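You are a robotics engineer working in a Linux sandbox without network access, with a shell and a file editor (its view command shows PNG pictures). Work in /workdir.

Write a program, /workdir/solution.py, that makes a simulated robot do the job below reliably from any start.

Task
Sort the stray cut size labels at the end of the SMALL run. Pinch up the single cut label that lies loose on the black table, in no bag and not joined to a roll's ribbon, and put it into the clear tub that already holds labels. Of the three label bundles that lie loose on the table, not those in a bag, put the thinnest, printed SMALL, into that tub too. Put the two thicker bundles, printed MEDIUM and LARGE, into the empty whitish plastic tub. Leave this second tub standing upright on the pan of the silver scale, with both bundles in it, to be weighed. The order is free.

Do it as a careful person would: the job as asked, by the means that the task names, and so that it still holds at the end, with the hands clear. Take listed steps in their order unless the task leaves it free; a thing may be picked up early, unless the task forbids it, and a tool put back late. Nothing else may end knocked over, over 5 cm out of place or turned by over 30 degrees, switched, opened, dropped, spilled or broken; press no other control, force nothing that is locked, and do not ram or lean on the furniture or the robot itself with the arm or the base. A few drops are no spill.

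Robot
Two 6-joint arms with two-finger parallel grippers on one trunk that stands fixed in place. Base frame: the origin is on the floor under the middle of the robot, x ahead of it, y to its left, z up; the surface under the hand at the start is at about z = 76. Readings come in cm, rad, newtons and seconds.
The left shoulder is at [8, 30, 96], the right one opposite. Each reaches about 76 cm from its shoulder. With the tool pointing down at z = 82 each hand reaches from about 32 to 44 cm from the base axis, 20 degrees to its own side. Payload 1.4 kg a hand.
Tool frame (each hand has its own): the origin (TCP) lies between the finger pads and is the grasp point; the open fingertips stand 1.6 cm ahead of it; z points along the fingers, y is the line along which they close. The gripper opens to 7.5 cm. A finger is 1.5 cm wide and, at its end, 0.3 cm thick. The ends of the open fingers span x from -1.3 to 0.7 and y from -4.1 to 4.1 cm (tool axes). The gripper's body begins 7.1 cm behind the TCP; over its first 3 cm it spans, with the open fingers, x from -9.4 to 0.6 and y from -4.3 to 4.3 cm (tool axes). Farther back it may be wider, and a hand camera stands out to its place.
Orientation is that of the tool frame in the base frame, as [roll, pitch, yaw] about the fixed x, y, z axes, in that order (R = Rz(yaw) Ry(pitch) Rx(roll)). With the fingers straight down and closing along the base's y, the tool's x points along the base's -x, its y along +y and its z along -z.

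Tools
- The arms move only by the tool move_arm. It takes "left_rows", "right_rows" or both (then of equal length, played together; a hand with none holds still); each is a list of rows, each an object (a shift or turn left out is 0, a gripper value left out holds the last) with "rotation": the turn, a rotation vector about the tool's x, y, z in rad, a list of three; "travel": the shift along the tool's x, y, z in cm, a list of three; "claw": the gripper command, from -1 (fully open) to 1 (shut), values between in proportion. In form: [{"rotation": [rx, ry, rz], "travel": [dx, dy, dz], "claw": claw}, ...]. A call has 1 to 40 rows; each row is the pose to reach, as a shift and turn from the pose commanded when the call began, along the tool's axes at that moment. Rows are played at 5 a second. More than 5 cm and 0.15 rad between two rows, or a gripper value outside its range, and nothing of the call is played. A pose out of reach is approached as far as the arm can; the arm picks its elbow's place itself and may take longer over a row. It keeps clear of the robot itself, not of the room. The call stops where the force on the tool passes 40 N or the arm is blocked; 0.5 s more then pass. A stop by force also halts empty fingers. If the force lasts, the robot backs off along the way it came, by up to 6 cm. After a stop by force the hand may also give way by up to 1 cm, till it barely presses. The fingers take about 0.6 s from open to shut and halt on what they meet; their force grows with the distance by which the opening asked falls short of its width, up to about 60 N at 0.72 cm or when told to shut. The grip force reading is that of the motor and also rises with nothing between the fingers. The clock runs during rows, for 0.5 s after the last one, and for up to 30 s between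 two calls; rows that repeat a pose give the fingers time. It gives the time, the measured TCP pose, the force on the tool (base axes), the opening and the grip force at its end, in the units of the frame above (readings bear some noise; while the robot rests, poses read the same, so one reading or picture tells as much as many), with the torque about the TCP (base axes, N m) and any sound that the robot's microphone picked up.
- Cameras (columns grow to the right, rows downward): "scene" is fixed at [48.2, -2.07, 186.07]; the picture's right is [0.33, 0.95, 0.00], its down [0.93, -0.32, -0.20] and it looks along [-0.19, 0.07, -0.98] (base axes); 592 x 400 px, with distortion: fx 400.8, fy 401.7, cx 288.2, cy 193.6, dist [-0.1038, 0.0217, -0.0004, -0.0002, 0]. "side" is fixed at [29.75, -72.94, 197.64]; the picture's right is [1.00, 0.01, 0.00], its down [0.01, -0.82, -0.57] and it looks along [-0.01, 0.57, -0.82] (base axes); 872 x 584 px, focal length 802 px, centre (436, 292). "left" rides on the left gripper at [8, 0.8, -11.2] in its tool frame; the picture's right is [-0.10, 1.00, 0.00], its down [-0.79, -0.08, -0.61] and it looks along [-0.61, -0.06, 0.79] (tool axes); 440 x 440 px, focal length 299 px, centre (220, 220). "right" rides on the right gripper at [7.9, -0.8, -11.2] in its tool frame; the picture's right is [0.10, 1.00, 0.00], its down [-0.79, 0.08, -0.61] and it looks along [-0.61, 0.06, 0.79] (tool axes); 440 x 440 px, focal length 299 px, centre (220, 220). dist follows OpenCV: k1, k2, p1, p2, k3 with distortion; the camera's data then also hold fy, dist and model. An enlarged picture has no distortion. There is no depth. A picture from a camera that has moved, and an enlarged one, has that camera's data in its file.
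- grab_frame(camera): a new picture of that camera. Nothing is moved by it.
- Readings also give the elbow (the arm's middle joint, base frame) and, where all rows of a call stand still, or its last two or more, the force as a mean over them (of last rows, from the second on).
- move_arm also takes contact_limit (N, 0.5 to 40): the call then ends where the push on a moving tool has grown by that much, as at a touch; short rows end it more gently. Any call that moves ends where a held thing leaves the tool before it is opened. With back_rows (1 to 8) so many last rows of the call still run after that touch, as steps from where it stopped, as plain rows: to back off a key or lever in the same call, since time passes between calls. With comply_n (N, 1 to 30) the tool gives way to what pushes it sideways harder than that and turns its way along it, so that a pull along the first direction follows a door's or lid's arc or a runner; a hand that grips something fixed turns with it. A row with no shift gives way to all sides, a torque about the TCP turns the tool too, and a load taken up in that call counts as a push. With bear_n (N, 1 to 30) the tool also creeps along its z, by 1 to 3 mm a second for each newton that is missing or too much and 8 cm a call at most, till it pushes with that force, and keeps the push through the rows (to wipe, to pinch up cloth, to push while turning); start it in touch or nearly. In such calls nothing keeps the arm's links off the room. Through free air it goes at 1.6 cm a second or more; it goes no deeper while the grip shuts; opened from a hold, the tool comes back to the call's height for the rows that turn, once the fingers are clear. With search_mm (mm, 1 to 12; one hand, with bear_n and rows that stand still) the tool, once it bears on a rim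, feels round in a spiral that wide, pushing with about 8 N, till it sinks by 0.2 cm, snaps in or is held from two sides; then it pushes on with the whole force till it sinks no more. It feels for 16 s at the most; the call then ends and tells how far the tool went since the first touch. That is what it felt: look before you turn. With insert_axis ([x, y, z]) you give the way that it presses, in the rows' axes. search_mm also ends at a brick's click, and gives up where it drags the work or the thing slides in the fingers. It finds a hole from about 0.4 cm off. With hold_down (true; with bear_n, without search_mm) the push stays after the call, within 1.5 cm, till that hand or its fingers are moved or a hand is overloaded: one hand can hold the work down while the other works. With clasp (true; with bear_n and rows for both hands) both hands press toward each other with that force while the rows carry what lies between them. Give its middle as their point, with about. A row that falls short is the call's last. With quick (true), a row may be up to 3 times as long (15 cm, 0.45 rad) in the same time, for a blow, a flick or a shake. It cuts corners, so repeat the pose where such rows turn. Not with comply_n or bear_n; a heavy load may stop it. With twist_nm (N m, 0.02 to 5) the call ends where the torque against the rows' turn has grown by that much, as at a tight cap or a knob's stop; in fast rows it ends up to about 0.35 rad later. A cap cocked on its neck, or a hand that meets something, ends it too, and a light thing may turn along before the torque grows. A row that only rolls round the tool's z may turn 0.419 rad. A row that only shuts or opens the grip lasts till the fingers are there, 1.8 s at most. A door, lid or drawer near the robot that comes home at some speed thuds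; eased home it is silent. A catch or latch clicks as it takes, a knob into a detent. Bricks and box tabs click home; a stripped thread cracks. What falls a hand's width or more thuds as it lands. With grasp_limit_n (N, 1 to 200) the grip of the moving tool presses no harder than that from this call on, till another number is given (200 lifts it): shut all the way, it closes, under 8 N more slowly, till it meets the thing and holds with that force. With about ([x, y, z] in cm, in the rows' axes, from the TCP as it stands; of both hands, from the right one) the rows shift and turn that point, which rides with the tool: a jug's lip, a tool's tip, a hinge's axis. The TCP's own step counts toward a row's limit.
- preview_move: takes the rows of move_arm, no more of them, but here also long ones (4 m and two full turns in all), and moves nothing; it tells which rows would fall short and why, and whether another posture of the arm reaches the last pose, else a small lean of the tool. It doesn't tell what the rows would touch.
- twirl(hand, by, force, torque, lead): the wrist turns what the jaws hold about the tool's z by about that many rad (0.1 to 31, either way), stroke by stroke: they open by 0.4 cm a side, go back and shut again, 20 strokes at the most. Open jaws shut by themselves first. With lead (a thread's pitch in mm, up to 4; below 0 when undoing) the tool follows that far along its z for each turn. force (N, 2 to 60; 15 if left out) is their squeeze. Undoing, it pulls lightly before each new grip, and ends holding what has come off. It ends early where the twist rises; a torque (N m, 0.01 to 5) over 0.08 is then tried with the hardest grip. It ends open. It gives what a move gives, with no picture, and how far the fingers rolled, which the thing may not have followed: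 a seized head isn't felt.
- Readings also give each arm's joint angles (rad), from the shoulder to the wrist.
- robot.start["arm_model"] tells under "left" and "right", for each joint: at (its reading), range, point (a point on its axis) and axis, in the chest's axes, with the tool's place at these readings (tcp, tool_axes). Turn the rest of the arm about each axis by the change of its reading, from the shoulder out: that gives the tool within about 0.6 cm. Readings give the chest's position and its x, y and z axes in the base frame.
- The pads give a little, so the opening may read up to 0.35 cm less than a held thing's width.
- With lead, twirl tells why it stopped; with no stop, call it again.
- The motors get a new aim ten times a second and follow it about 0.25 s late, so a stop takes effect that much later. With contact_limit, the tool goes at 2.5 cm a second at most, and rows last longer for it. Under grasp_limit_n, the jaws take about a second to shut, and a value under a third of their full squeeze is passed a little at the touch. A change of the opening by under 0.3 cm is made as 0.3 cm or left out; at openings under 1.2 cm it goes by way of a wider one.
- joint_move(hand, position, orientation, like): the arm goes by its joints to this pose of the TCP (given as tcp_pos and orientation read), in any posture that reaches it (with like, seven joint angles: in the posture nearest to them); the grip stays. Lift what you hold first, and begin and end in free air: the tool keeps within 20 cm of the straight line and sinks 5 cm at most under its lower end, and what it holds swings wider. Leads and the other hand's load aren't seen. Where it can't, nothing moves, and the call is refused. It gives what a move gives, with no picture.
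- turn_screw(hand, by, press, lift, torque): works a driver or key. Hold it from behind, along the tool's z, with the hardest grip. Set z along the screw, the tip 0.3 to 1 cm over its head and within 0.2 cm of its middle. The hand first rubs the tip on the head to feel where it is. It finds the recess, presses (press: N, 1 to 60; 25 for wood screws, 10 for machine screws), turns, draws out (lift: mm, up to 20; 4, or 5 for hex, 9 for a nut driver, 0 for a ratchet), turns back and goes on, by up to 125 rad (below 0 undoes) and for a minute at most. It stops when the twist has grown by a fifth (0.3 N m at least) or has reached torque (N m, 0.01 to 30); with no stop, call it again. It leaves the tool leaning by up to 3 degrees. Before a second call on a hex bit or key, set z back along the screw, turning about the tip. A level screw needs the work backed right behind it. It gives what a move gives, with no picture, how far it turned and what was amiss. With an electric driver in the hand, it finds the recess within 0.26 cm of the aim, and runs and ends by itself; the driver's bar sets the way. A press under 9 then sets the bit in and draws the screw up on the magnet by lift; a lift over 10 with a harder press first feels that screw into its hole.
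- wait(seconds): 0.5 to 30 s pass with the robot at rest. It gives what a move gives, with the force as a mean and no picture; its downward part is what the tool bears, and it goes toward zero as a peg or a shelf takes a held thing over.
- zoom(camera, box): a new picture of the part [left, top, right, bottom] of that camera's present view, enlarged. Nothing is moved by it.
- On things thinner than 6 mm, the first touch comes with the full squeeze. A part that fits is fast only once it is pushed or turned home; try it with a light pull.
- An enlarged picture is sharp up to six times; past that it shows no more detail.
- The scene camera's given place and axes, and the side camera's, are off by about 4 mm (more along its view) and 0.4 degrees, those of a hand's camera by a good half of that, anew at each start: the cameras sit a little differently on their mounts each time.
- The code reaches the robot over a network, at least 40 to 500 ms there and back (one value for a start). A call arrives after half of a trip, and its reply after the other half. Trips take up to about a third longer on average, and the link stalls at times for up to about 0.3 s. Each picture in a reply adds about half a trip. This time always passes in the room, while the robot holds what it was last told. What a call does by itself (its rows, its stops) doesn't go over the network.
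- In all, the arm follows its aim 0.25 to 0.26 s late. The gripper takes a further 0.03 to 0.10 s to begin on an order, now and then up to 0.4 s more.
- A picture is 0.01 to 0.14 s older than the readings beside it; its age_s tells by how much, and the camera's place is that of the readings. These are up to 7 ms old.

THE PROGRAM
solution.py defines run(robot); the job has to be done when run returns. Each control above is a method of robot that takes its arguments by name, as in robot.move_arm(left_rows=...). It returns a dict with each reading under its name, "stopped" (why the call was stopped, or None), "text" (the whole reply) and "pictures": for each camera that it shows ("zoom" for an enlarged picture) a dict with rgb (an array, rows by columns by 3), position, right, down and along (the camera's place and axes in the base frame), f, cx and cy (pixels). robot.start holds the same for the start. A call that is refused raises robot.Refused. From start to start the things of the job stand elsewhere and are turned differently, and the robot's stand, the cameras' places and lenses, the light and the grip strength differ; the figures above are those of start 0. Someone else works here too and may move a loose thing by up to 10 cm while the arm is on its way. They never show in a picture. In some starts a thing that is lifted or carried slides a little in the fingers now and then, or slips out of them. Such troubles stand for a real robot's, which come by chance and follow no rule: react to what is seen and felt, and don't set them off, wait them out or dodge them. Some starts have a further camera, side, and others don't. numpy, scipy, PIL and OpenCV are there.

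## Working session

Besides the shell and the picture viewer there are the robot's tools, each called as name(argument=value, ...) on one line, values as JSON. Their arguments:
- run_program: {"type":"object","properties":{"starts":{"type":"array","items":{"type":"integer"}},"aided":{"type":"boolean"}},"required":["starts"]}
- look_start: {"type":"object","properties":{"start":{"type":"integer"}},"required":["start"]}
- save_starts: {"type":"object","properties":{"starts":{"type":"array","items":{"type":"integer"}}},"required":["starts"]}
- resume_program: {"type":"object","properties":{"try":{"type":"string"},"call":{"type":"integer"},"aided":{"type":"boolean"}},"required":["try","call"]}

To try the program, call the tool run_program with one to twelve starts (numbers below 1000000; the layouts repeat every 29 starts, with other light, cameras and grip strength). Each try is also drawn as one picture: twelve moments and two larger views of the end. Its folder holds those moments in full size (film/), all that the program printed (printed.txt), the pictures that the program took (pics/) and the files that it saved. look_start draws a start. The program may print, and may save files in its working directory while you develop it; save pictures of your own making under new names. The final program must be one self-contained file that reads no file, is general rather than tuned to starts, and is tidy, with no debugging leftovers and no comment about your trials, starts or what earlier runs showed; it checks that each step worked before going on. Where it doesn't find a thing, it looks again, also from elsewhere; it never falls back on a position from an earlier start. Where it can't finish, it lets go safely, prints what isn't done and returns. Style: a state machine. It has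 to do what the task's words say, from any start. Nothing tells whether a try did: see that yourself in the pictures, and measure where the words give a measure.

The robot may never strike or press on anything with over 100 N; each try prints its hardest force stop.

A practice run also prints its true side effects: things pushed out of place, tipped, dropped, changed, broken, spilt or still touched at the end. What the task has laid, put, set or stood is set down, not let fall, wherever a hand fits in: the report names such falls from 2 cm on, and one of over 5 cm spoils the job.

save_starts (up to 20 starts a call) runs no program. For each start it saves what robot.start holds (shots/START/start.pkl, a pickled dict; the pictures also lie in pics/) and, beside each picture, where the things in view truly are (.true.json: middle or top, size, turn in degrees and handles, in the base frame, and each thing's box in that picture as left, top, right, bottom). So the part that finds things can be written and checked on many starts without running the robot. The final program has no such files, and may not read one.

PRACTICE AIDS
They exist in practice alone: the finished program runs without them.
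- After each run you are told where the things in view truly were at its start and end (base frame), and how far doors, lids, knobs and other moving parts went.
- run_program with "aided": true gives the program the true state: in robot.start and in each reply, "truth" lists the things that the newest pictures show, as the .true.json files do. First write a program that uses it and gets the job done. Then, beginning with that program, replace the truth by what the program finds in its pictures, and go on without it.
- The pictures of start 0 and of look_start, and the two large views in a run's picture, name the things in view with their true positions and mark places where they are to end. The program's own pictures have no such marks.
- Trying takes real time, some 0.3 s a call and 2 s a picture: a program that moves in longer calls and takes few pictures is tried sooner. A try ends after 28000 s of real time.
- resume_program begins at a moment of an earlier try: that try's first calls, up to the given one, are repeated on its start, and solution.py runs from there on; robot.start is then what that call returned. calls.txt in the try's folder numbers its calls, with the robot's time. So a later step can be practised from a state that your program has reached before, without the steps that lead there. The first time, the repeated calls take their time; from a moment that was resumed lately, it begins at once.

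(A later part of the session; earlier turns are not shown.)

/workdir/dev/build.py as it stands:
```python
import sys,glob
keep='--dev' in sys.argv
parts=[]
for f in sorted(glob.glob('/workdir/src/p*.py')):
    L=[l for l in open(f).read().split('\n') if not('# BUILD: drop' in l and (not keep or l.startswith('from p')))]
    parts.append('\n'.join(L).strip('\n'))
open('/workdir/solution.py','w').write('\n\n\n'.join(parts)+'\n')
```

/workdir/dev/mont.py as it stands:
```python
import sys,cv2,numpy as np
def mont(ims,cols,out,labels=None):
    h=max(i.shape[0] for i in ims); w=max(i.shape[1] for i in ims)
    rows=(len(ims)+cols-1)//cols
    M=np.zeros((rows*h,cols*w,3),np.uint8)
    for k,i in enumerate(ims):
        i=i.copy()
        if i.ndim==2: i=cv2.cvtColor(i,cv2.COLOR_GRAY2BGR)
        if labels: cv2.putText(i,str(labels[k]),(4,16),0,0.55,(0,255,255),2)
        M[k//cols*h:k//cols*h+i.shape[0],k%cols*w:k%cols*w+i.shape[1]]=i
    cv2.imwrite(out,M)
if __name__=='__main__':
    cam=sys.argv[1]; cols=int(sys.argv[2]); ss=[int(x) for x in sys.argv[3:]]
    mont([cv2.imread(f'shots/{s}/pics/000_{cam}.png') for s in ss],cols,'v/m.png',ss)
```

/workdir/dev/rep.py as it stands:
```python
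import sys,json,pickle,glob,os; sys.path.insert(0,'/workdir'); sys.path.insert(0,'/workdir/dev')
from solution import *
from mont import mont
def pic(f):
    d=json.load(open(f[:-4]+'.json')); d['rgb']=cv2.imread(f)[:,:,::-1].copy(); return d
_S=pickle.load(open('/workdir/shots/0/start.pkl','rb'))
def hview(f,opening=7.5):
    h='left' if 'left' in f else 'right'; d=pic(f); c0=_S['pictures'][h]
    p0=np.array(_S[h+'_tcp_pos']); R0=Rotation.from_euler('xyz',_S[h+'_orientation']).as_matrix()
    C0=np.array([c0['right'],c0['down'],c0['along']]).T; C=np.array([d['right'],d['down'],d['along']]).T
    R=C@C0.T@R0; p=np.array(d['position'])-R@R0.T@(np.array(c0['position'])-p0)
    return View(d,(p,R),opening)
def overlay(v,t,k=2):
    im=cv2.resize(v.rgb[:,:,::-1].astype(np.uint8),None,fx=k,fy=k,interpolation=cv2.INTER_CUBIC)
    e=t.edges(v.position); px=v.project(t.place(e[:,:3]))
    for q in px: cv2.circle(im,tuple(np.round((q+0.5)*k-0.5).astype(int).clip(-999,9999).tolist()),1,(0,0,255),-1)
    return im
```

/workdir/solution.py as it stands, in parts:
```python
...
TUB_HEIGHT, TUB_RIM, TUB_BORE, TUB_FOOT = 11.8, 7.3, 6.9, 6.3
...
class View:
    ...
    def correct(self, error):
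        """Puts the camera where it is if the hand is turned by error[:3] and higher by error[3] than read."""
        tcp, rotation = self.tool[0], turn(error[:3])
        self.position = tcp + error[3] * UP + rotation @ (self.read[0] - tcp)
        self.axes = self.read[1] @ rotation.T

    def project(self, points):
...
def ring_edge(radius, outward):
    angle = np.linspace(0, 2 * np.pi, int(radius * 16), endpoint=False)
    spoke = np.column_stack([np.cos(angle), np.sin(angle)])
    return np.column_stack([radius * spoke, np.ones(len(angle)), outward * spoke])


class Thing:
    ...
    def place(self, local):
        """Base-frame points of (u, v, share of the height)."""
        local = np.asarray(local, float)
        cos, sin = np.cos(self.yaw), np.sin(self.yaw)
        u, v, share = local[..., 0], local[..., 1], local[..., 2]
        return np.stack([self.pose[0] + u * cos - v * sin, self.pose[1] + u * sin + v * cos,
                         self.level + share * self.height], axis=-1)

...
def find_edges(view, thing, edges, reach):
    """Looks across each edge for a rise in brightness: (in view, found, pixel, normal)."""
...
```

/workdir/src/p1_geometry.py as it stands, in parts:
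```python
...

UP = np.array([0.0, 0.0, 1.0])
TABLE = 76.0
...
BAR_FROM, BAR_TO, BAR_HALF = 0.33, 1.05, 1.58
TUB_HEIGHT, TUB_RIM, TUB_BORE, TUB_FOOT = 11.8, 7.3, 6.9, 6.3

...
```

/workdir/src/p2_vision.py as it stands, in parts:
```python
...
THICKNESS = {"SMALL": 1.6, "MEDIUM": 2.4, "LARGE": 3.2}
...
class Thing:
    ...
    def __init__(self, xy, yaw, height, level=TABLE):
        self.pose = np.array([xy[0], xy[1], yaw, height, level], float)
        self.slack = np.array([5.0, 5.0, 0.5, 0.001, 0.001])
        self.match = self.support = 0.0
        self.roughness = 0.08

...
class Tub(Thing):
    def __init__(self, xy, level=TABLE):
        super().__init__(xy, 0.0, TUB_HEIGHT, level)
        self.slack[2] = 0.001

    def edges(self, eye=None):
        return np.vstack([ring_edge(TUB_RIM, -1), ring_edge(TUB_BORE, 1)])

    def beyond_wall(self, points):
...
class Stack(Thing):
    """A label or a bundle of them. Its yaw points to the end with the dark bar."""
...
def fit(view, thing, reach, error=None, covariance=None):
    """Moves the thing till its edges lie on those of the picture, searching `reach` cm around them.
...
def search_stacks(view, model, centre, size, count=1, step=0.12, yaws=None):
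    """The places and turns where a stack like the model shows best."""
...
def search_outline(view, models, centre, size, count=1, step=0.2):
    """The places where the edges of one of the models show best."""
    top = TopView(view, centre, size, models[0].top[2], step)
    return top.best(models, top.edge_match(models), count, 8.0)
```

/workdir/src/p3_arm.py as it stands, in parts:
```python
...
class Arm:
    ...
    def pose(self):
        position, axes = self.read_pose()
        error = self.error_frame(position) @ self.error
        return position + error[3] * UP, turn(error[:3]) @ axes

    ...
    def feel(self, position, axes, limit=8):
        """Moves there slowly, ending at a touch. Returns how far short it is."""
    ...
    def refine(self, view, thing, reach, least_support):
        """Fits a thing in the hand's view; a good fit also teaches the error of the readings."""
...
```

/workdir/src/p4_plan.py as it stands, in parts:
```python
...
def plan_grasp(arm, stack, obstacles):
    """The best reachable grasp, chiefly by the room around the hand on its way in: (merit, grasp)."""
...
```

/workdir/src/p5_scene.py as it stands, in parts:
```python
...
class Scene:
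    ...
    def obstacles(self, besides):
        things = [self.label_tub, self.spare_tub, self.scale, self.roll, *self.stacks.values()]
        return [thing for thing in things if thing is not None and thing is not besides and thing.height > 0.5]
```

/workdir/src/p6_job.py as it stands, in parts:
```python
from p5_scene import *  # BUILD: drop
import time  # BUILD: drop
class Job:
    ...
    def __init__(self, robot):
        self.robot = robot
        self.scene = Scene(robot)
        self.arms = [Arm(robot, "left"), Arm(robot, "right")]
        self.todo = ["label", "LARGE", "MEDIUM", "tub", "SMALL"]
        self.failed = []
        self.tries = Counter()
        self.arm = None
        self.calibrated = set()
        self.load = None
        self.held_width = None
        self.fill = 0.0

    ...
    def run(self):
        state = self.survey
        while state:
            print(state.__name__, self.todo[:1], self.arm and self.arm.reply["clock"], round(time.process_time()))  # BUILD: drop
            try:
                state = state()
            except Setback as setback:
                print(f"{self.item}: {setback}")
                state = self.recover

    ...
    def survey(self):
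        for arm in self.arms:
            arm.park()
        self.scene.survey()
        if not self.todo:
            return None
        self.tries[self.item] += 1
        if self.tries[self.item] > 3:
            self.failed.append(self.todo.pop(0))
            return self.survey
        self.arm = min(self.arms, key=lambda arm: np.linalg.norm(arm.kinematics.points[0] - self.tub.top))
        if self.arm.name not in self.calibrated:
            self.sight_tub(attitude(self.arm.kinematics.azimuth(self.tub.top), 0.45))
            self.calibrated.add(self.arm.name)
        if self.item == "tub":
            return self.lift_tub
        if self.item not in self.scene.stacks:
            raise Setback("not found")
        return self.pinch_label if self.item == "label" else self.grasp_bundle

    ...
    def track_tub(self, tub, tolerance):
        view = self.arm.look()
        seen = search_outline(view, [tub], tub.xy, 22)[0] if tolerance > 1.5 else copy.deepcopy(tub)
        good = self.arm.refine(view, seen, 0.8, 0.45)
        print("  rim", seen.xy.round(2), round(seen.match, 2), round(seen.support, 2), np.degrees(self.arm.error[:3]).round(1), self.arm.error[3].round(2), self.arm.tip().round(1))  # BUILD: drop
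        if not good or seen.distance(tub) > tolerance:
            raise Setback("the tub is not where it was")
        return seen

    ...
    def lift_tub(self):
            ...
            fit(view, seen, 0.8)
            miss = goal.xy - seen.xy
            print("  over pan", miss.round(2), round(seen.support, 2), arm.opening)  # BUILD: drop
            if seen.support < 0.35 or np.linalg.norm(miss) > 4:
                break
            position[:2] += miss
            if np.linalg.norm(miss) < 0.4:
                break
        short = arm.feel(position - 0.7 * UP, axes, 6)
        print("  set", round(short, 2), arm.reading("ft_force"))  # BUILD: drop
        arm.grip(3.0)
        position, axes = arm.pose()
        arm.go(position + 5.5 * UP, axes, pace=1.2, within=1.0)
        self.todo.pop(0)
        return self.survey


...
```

```bash
cd /workdir; python3 - <<'E'
import sys; sys.path.insert(0,'dev')
from rep import *
ims=[]
for n,xy,op in (('179_left',(46.0,27.4),3.41),('182_left',(46.0,27.4),3.41),('207_left',(46.6,27.2),7.5),('046_right',(52.4,-24),0.16)):
    v=hview(f'runs/010_start4/pics/{n}.png',op)
    t=search_outline(v,[Tub(xy)],xy,22)[0]
    e,c=fit(v,t,0.8,np.zeros(4),np.diag([0.03,0.03,0.02,0.5])**2)
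    print(n,t.pose.round(2),t.support,np.degrees(e[:3]).round(1),e[3].round(2))
    ims.append(overlay(v,t,2)[:600,100:780])
mont(ims,2,'v/m.png')
E
```

```text
179_left [46.57 27.38 -0.   11.8  76.  ] 0.6717171717171717 [ 0.4  0.1 -0. ] -0.0
182_left [46.54 27.27  0.   11.8  76.  ] 0.8125 [-0.1  0.2  0. ] 0.11
207_left [46.85 27.12  0.   11.8  76.  ] 0.642512077294686 [ 1.2  1.  -0. ] 0.32
046_right [ 52.41 -23.68  -0.    11.8   76.  ] 0.7844311377245509 [-0.6  2.1 -0. ] -0.44
```

View /workdir/v/m.png

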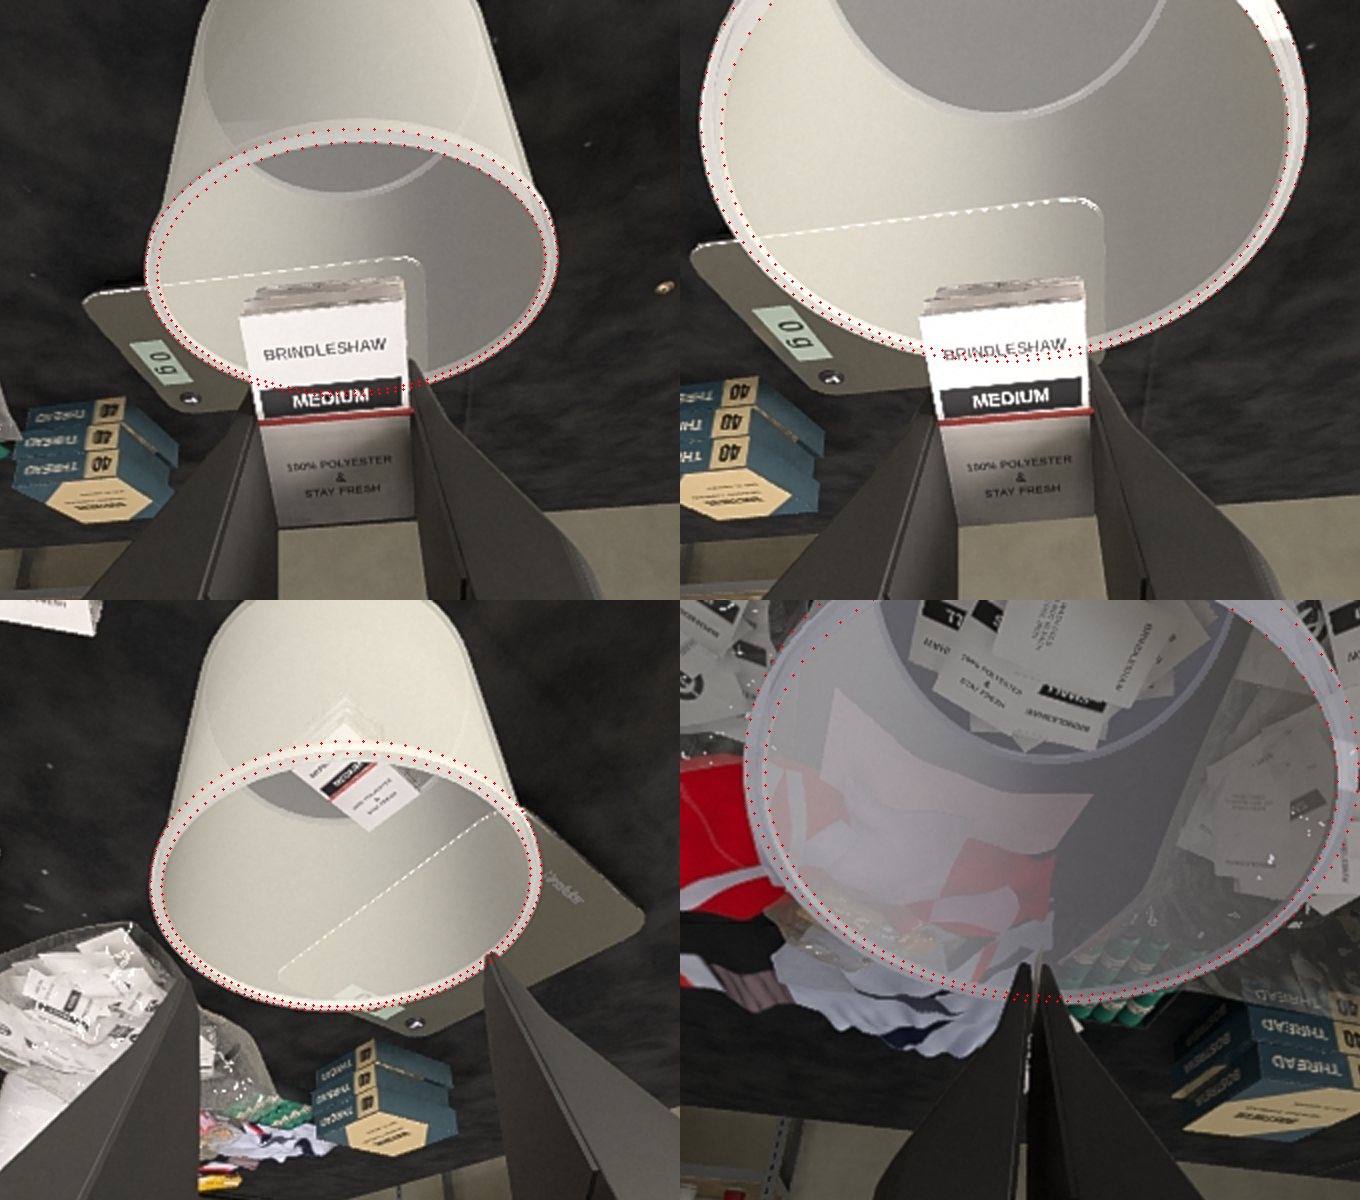

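```bash
cd /workdir; python3 - <<'E'
import json
for t in json.load(open('shots/4/pics/000_scene.true.json'))['things']:
    if 'tub' in t['name'] or 'bundle' in t['name'] or 'scale' in t['name'] or 'single' in t['name']: print({k:v for k,v in t.items() if k!='box'})
E
cat > dev/t_lip.py <<'E'
import sys; sys.path.insert(0,'/workdir/dev')
from rep import *
import solution
P=dict(ri=6.9,ro=7.3,lip=0.5)
class T2(Tub):
    def edges(s,eye=None):
        E=np.vstack([ring_edge(P['ro'],-1),ring_edge(P['ri'],1)])
        if eye is not None:
            facing=((eye[:2]-s.xy-E[:,:2])*E[:,3:]).sum(1)<0
            E[facing,2]=1-P['lip']/TUB_HEIGHT
        return E
S=[('076_left',(46.0,27.4),7.5),('179_left',(46.0,27.4),3.41),('182_left',(46.0,27.4),3.41),('184_left',(46.0,27.4),3.41),('207_left',(46.6,27.2),7.5),('210_left',(46.6,27.2),3.6),('213_left',(46.6,27.2),3.6),('215_left',(46.6,27.2),3.6),('044_right',(52.4,-24),0.16),('046_right',(52.4,-24),0.16),('049_right',(52.4,-24),0.16),('309_right',(52.4,-24),3.4),('312_right',(52.4,-24),3.4)]
V=[]
for n,xy,op in S:
    v=hview(f'runs/010_start4/pics/{n}.png',op); t=search_outline(v,[Tub(xy)],xy,22)[0]; V.append((v,t.xy))
def score(show=False):
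    out=[]
    for v,xy in V:
        v.correct(np.zeros(4)); t=T2(xy)
        e,c=fit(v,t,0.8,np.zeros(4),np.diag([0.05,0.05,0.02,0.8])**2)
        E=t.edges(v.position); vis,f,px,nm=find_edges(v,t,E,3)
        r=((px-v.project(t.place(E[:,:3])))*nm).sum(1)
        out.append((np.exp(-0.5*(r[f]/0.8)**2).sum()/vis.sum()))
        if show: print(t.xy.round(2),round(t.support,2),np.degrees(e[:3]).round(1),e[3].round(2))
    return np.mean(out)
best=score()
for it in range(3):
  for k,st in (('lip',0.15),('ri',0.06),('ro',0.06)):
    for d in (1,-1):
        while True:
            P[k]+=d*st/(1+it); s=score()
            if s>best: best=s
            else: P[k]-=d*st/(1+it); break
  print(P,best)
score(True)
E
python3 dev/t_lip.py
```

```text
{'name': 'single cut label', 'centre': [32.5, -25.0, 76.0], 'corners': [[35.8, -25.3, 76.0], [31.4, -21.9, 76.0], [29.2, -24.6, 76.0], [33.6, -28.1, 76.1]], 'top_z': 76.1, 'own_corners': [[31.4, -21.9, 76.0], [29.2, -24.6, 76.0], [33.6, -28.1, 76.1], [35.8, -25.3, 76.0]], 'lies_open': 1.0}
{'name': 'label tub', 'centre': [52.3, -24.2, 81.9], 'size': [14.2, 14.0, 11.8], 'yaw': -90.0, 'tilt': 0, 'foot_top_z': [76.0, 87.8]}
{'name': 'bundle of 100 SMALL labels', 'centre': [33.7, 7.5, 76.8], 'size': [3.5, 5.6, 1.6], 'yaw': -102.0, 'tilt': 0, 'foot_top_z': [76.0, 77.6]}
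{'name': 'bundle of 150 MEDIUM labels', 'centre': [40.7, 15.1, 77.2], 'size': [3.5, 5.6, 2.4], 'yaw': -44.0, 'tilt': 0, 'foot_top_z': [76.0, 78.4]}
{'name': 'spare tub', 'centre': [45.9, 27.6, 81.9], 'size': [14.2, 14.0, 11.8], 'yaw': -179.0, 'tilt': 0, 'foot_top_z': [76.0, 87.8]}
{'name': 'bundle of 200 LARGE labels', 'centre': [33.1, 18.7, 77.6], 'size': [3.5, 5.6, 3.2], 'yaw': 28.0, 'tilt': 0, 'foot_top_z': [76.0, 79.2]}
{'name': 'kitchen scale pan', 'top': [64.0, 21.8, 77.8], 'size': [14.6, 14.0], 'yaw': 0.0}
{'ri': 6.9, 'ro': 7.3, 'lip': 0.35} 0.6918527739464536
{'ri': 6.9, 'ro': 7.3, 'lip': 0.35} 0.6918527739464536
{'ri': 6.9, 'ro': 7.3, 'lip': 0.35} 0.6918527739464536
[46.51 27.22] 0.91 [ 0.2  0.2 -0. ] 0.06
[46.5  27.37] 0.77 [ 0.4  0.5 -0. ] -0.0
[46.54 27.32] 0.85 [ 0.4  0.2 -0. ] 0.02
[46.53 27.25] 0.83 [0.3 0.3 0. ] 0.03
[47.01 26.96] 0.96 [ 0.4  0.1 -0. ] 0.03
[47.  26.9] 0.82 [ 0.7 -0.1 -0. ] -0.03
[47.07 26.78] 0.75 [0.7 0.1 0. ] 0.11
[46.89 26.91] 0.6 [ 0.5 -0.3 -0. ] 0.01
[ 52.67 -23.63] 0.77 [ 1.2  0.9 -0. ] -0.85
[ 52.42 -23.53] 0.8 [ 1.  2. -0.] -0.63
[ 52.4  -23.47] 0.77 [ 1.   0.6 -0. ] -0.66
[ 52.62 -23.72] 0.64 [ 1.5  0.7 -0. ] -0.93
[ 52.5  -23.71] 0.75 [ 1.1  1.  -0. ] -0.7
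```

```bash
cd /workdir; python3 - <<'E'
import sys; sys.path.insert(0,'dev')
from rep import *
N=['076_left','103_left','167_left','207_left','210_left','215_left','245_left','019_right']
mont([cv2.imread(f) for f in [f'runs/010_start4/pics/{n}.png' for n in N] if os.path.exists(f)],4,'v/m.png',N)
E
```

```text
(no output)
```

View /workdir/v/m.png

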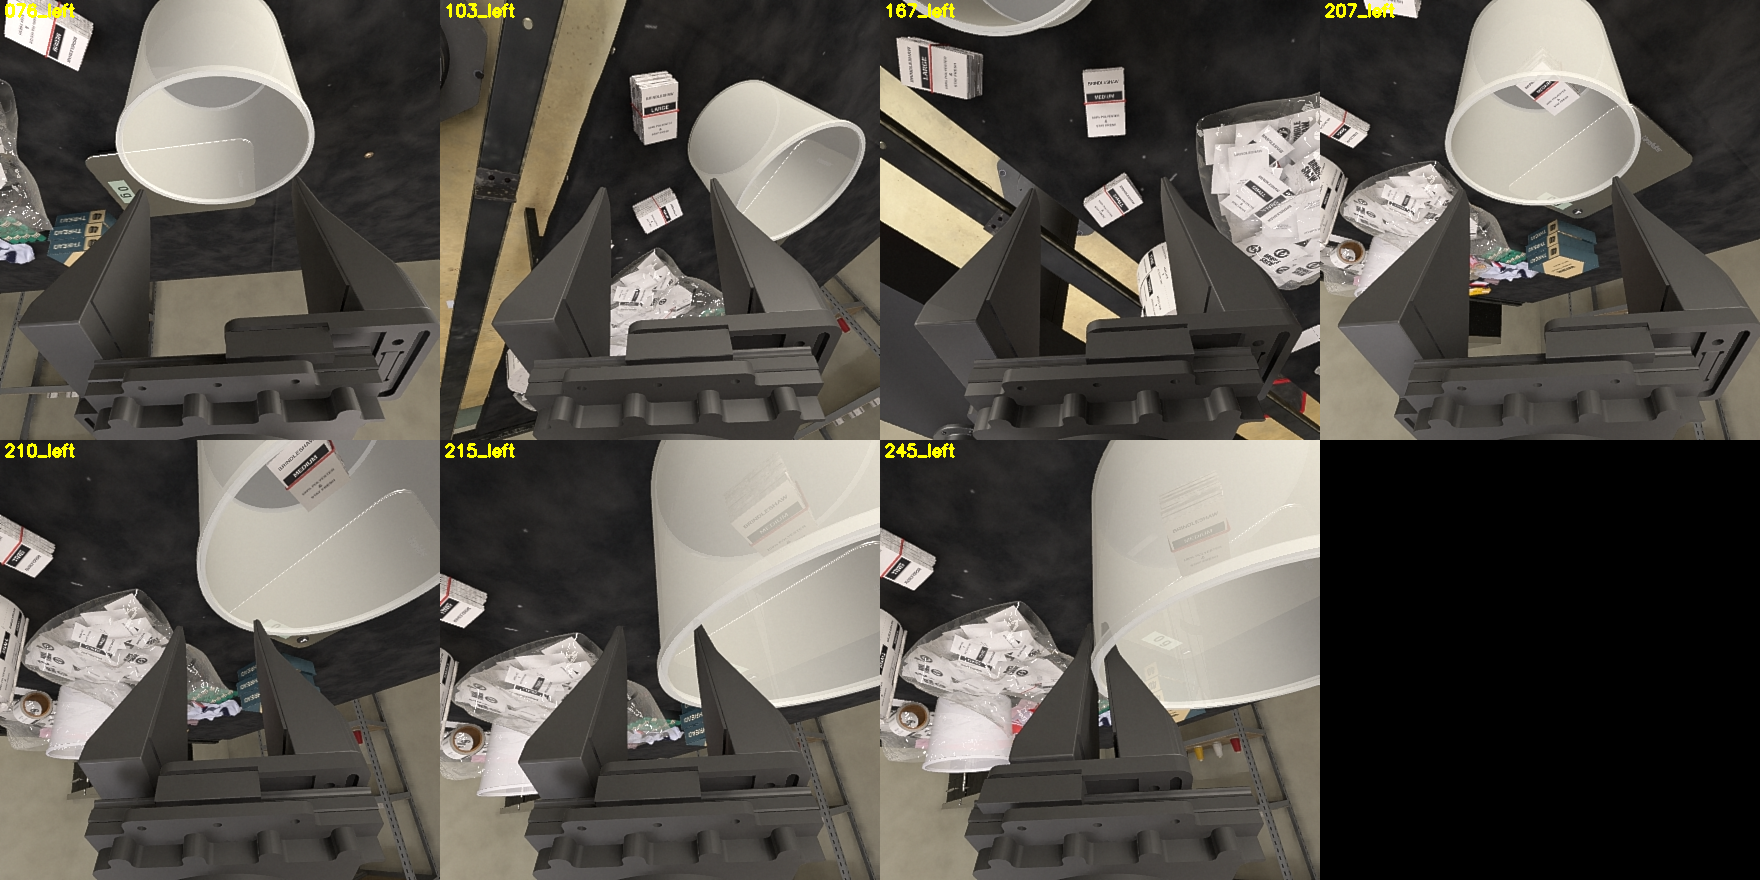

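```bash
cd /workdir; python3 - <<'E'
import re
s=open('src/p2_vision.py').read()
s=s.replace('''        return np.vstack([ring_edge(TUB_RIM, -1), ring_edge(TUB_BORE, 1)])
''','''        """Both sides of the rim. Where a side faces the eye, the lower edge of its lip shows."""
        edges = np.vstack([ring_edge(TUB_RIM, -1), ring_edge(TUB_BORE, 1)])
        if eye is not None:
            edges[((eye[:2] - self.xy - edges[:, :2]) * edges[:, 3:]).sum(axis=1) < 0, 2] -= TUB_LIP / self.height
        return edges
''')
s=s.replace('''        super().__init__(xy, 0.0, TUB_HEIGHT, level)
''','''        super().__init__(xy, 0.0, TUB_HEIGHT, level)
''')
open('src/p2_vision.py','w').write(s)
s=open('src/p1_geometry.py').read()
s=s.replace('TUB_HEIGHT, TUB_RIM, TUB_BORE, TUB_FOOT = 11.8, 7.3, 6.9, 6.3','TUB_HEIGHT, TUB_RIM, TUB_BORE, TUB_FOOT, TUB_LIP = 11.8, 7.3, 6.9, 6.3, 0.35')
open('src/p1_geometry.py','w').write(s)
E
python3 dev/build.py --dev; python3 - <<'E'
import sys; sys.path.insert(0,'dev')
from rep import *
from scipy.optimize import least_squares
ims=[]
for n in ('103_left','130_left'):
    v=hview(f'runs/010_start4/pics/{n}.png',5.3)
    L=search_stacks(v,Stack((33.3,27.4),0,3.2),(33.3,27.4),13)[0]; M=search_stacks(v,Stack((40.7,15.1),0,2.4),(40.7,15.1),13)[0]
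    t=search_outline(v,[Tub((45.9,27.6))],(45.9,27.6),22)[0]
    obs=[]
    for th in (L,M,t):
        v.correct(np.zeros(4)); e,c=fit(v,th,0.6,np.zeros(4),np.diag([0.06,0.06,0.02,0.8])**2)
        print(n,th.pose.round(2),round(th.support,2),np.degrees(e[:3]).round(1),e[3].round(2),np.sqrt(np.diag(c)).round(3))
        E=th.edges(v.position); vis,f,px,nm=find_edges(v,th,E,2.5); obs.append((th,E[f],px[f],nm[f]))
    true=[(33.3,27.4),(40.7,15.1),(45.9,27.6)]
    def res(x):
        v.correct(x[:4]); v.position=v.position+[x[4],x[5],0]; r=[]
        for k,(th,E,px,nm) in enumerate(obs):
            th.pose[:2]=true[k]; E=E.copy()
            if k<2: th.pose[2]=x[6+k]
            else: th.pose[3]=x[8]; E[:,:2]*=x[9]
            r.append(((v.project(th.place(E[:,:3]))-px)*nm).sum(1))
        return np.concatenate(r)
    s=least_squares(res,[0,0,0,0,0,0,L.yaw,M.yaw,11.8,1],loss='soft_l1')
    print(np.degrees(s.x[:3]).round(1),s.x[3:].round(3),np.abs(s.fun).mean())
E
```

```text
103_left [34.32 27.12  2.08  3.2  76.  ] 1.0 [ 2.2 -1.2 -0. ] 0.78 [0.021 0.023 0.02  0.198]
103_left [41.   14.13  0.8   2.4  76.  ] 1.0 [-0.2 -0.2  0. ] 0.2 [0.026 0.026 0.02  0.55 ]
103_left [46.   26.88  0.   11.8  76.  ] 0.96 [ 0.3 -0.5  0. ] -0.06 [0.003 0.004 0.02  0.194]
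[ 0.9 -0.4  0.6] [ 0.422 -0.487  0.502  2.095  0.805 12.049  1.009] 0.31827977256064693
130_left [34.36 27.13  2.07  3.2  76.  ] 1.0 [ 2.3 -1.3 -0. ] 0.8 [0.021 0.023 0.02  0.198]
130_left [41.01 14.04  0.81  2.4  76.  ] 1.0 [-0.4 -0.1  0. ] 0.19 [0.026 0.026 0.02  0.55 ]
130_left [45.92 26.88  0.   11.8  76.  ] 0.94 [ 0.2 -0.5 -0. ] -0.14 [0.003 0.004 0.02  0.191]
[ 0.8 -0.3  0.6] [ 0.423 -0.484  0.509  2.09   0.806 12.052  1.01 ] 0.35229690401655067
```

```bash
cd /workdir; python3 - <<'E'
import re,glob
s=open('src/p2_vision.py').read()
s=s.replace('''        """Both sides of the rim. Where a side faces the eye, the lower edge of its lip shows."""
        edges = np.vstack([ring_edge(TUB_RIM, -1), ring_edge(TUB_BORE, 1)])
        if eye is not None:
            edges[((eye[:2] - self.xy - edges[:, :2]) * edges[:, 3:]).sum(axis=1) < 0, 2] -= TUB_LIP / self.height
''','''        """Both sides of the rim's lip: the lower edge where a side faces the eye, else the upper one."""
        edges = np.vstack([ring_edge(TUB_RIM, -1), ring_edge(TUB_BORE, 1)])
        if eye is not None:
            edges[((eye[:2] - self.xy - edges[:, :2]) * edges[:, 3:]).sum(axis=1) > 0, 2] += TUB_LIP / self.height
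''')
open('src/p2_vision.py','w').write(s)
s=open('src/p1_geometry.py').read()
s=s.replace('11.8, 7.3, 6.9, 6.3, 0.35','11.8, 7.35, 6.95, 6.3, 0.35')
s=s.replace('''UP = np.array''','''def log(*a): print(*a, file=open("log.txt", "a"))  # BUILD: drop
UP = np.array''')
open('src/p1_geometry.py','w').write(s)
for f in glob.glob('src/p[2-6]*.py'):
    L=[l.replace('print(','log(') if 'BUILD: drop' in l else l for l in open(f).read().split('\n')]
    open(f,'w').write('\n'.join(L))
s=open('src/p3_arm.py').read()
s=s.replace('limit=8','limit=18').replace('[:110])','[:170])')
open('src/p3_arm.py','w').write(s)
s=open('src/p5_scene.py').read()
s=s.replace('''            log("  stack", name''','''            if stack.support > 0.5 and words[word] > 0.45: log("  stack", name''')
open('src/p5_scene.py','w').write(s)
s=open('src/p6_job.py').read()
s=s.replace('''        self.tries[self.item] += 1
        if self.tries[self.item] > 3:
            self.failed''','''        if self.item in THICKNESS:
            merits = {name: plan_grasp(self.arms[name == "SMALL"], stack, self.scene.obstacles(stack))[0] for name, stack in self.scene.stacks.items() if name in self.todo and name in THICKNESS}
            log("  merits", merits)
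            if merits:
                best = max(merits, key=merits.get)
                self.todo.remove(best)
                self.todo.insert(0, best)
                if self.todo == ["SMALL", "tub"]: self.todo.reverse()
        self.tries[self.item] += 1
        if self.tries[self.item] > 3:
            self.failed''')
s=s.replace('["label", "LARGE", "MEDIUM", "tub", "SMALL"]','["label", "LARGE", "MEDIUM", "SMALL", "tub"]')
s=s.replace('''                print(f"{self.item}: {setback}")''','''                print(f"{self.item}: {setback}"); log("SETBACK", self.item, setback)''')
s=s.replace("short = arm.feel(position - 0.7 * UP, axes, 6)","short = arm.feel(position - 0.5 * UP, axes)")
s=s.replace("self.arm.refine(view, seen, 0.8, 0.45)","self.arm.refine(view, seen, 0.8, 0.4)")
open('src/p6_job.py','w').write(s)
E
python3 dev/build.py --dev; python3 -c "import solution"
```

```text
(no output)
```

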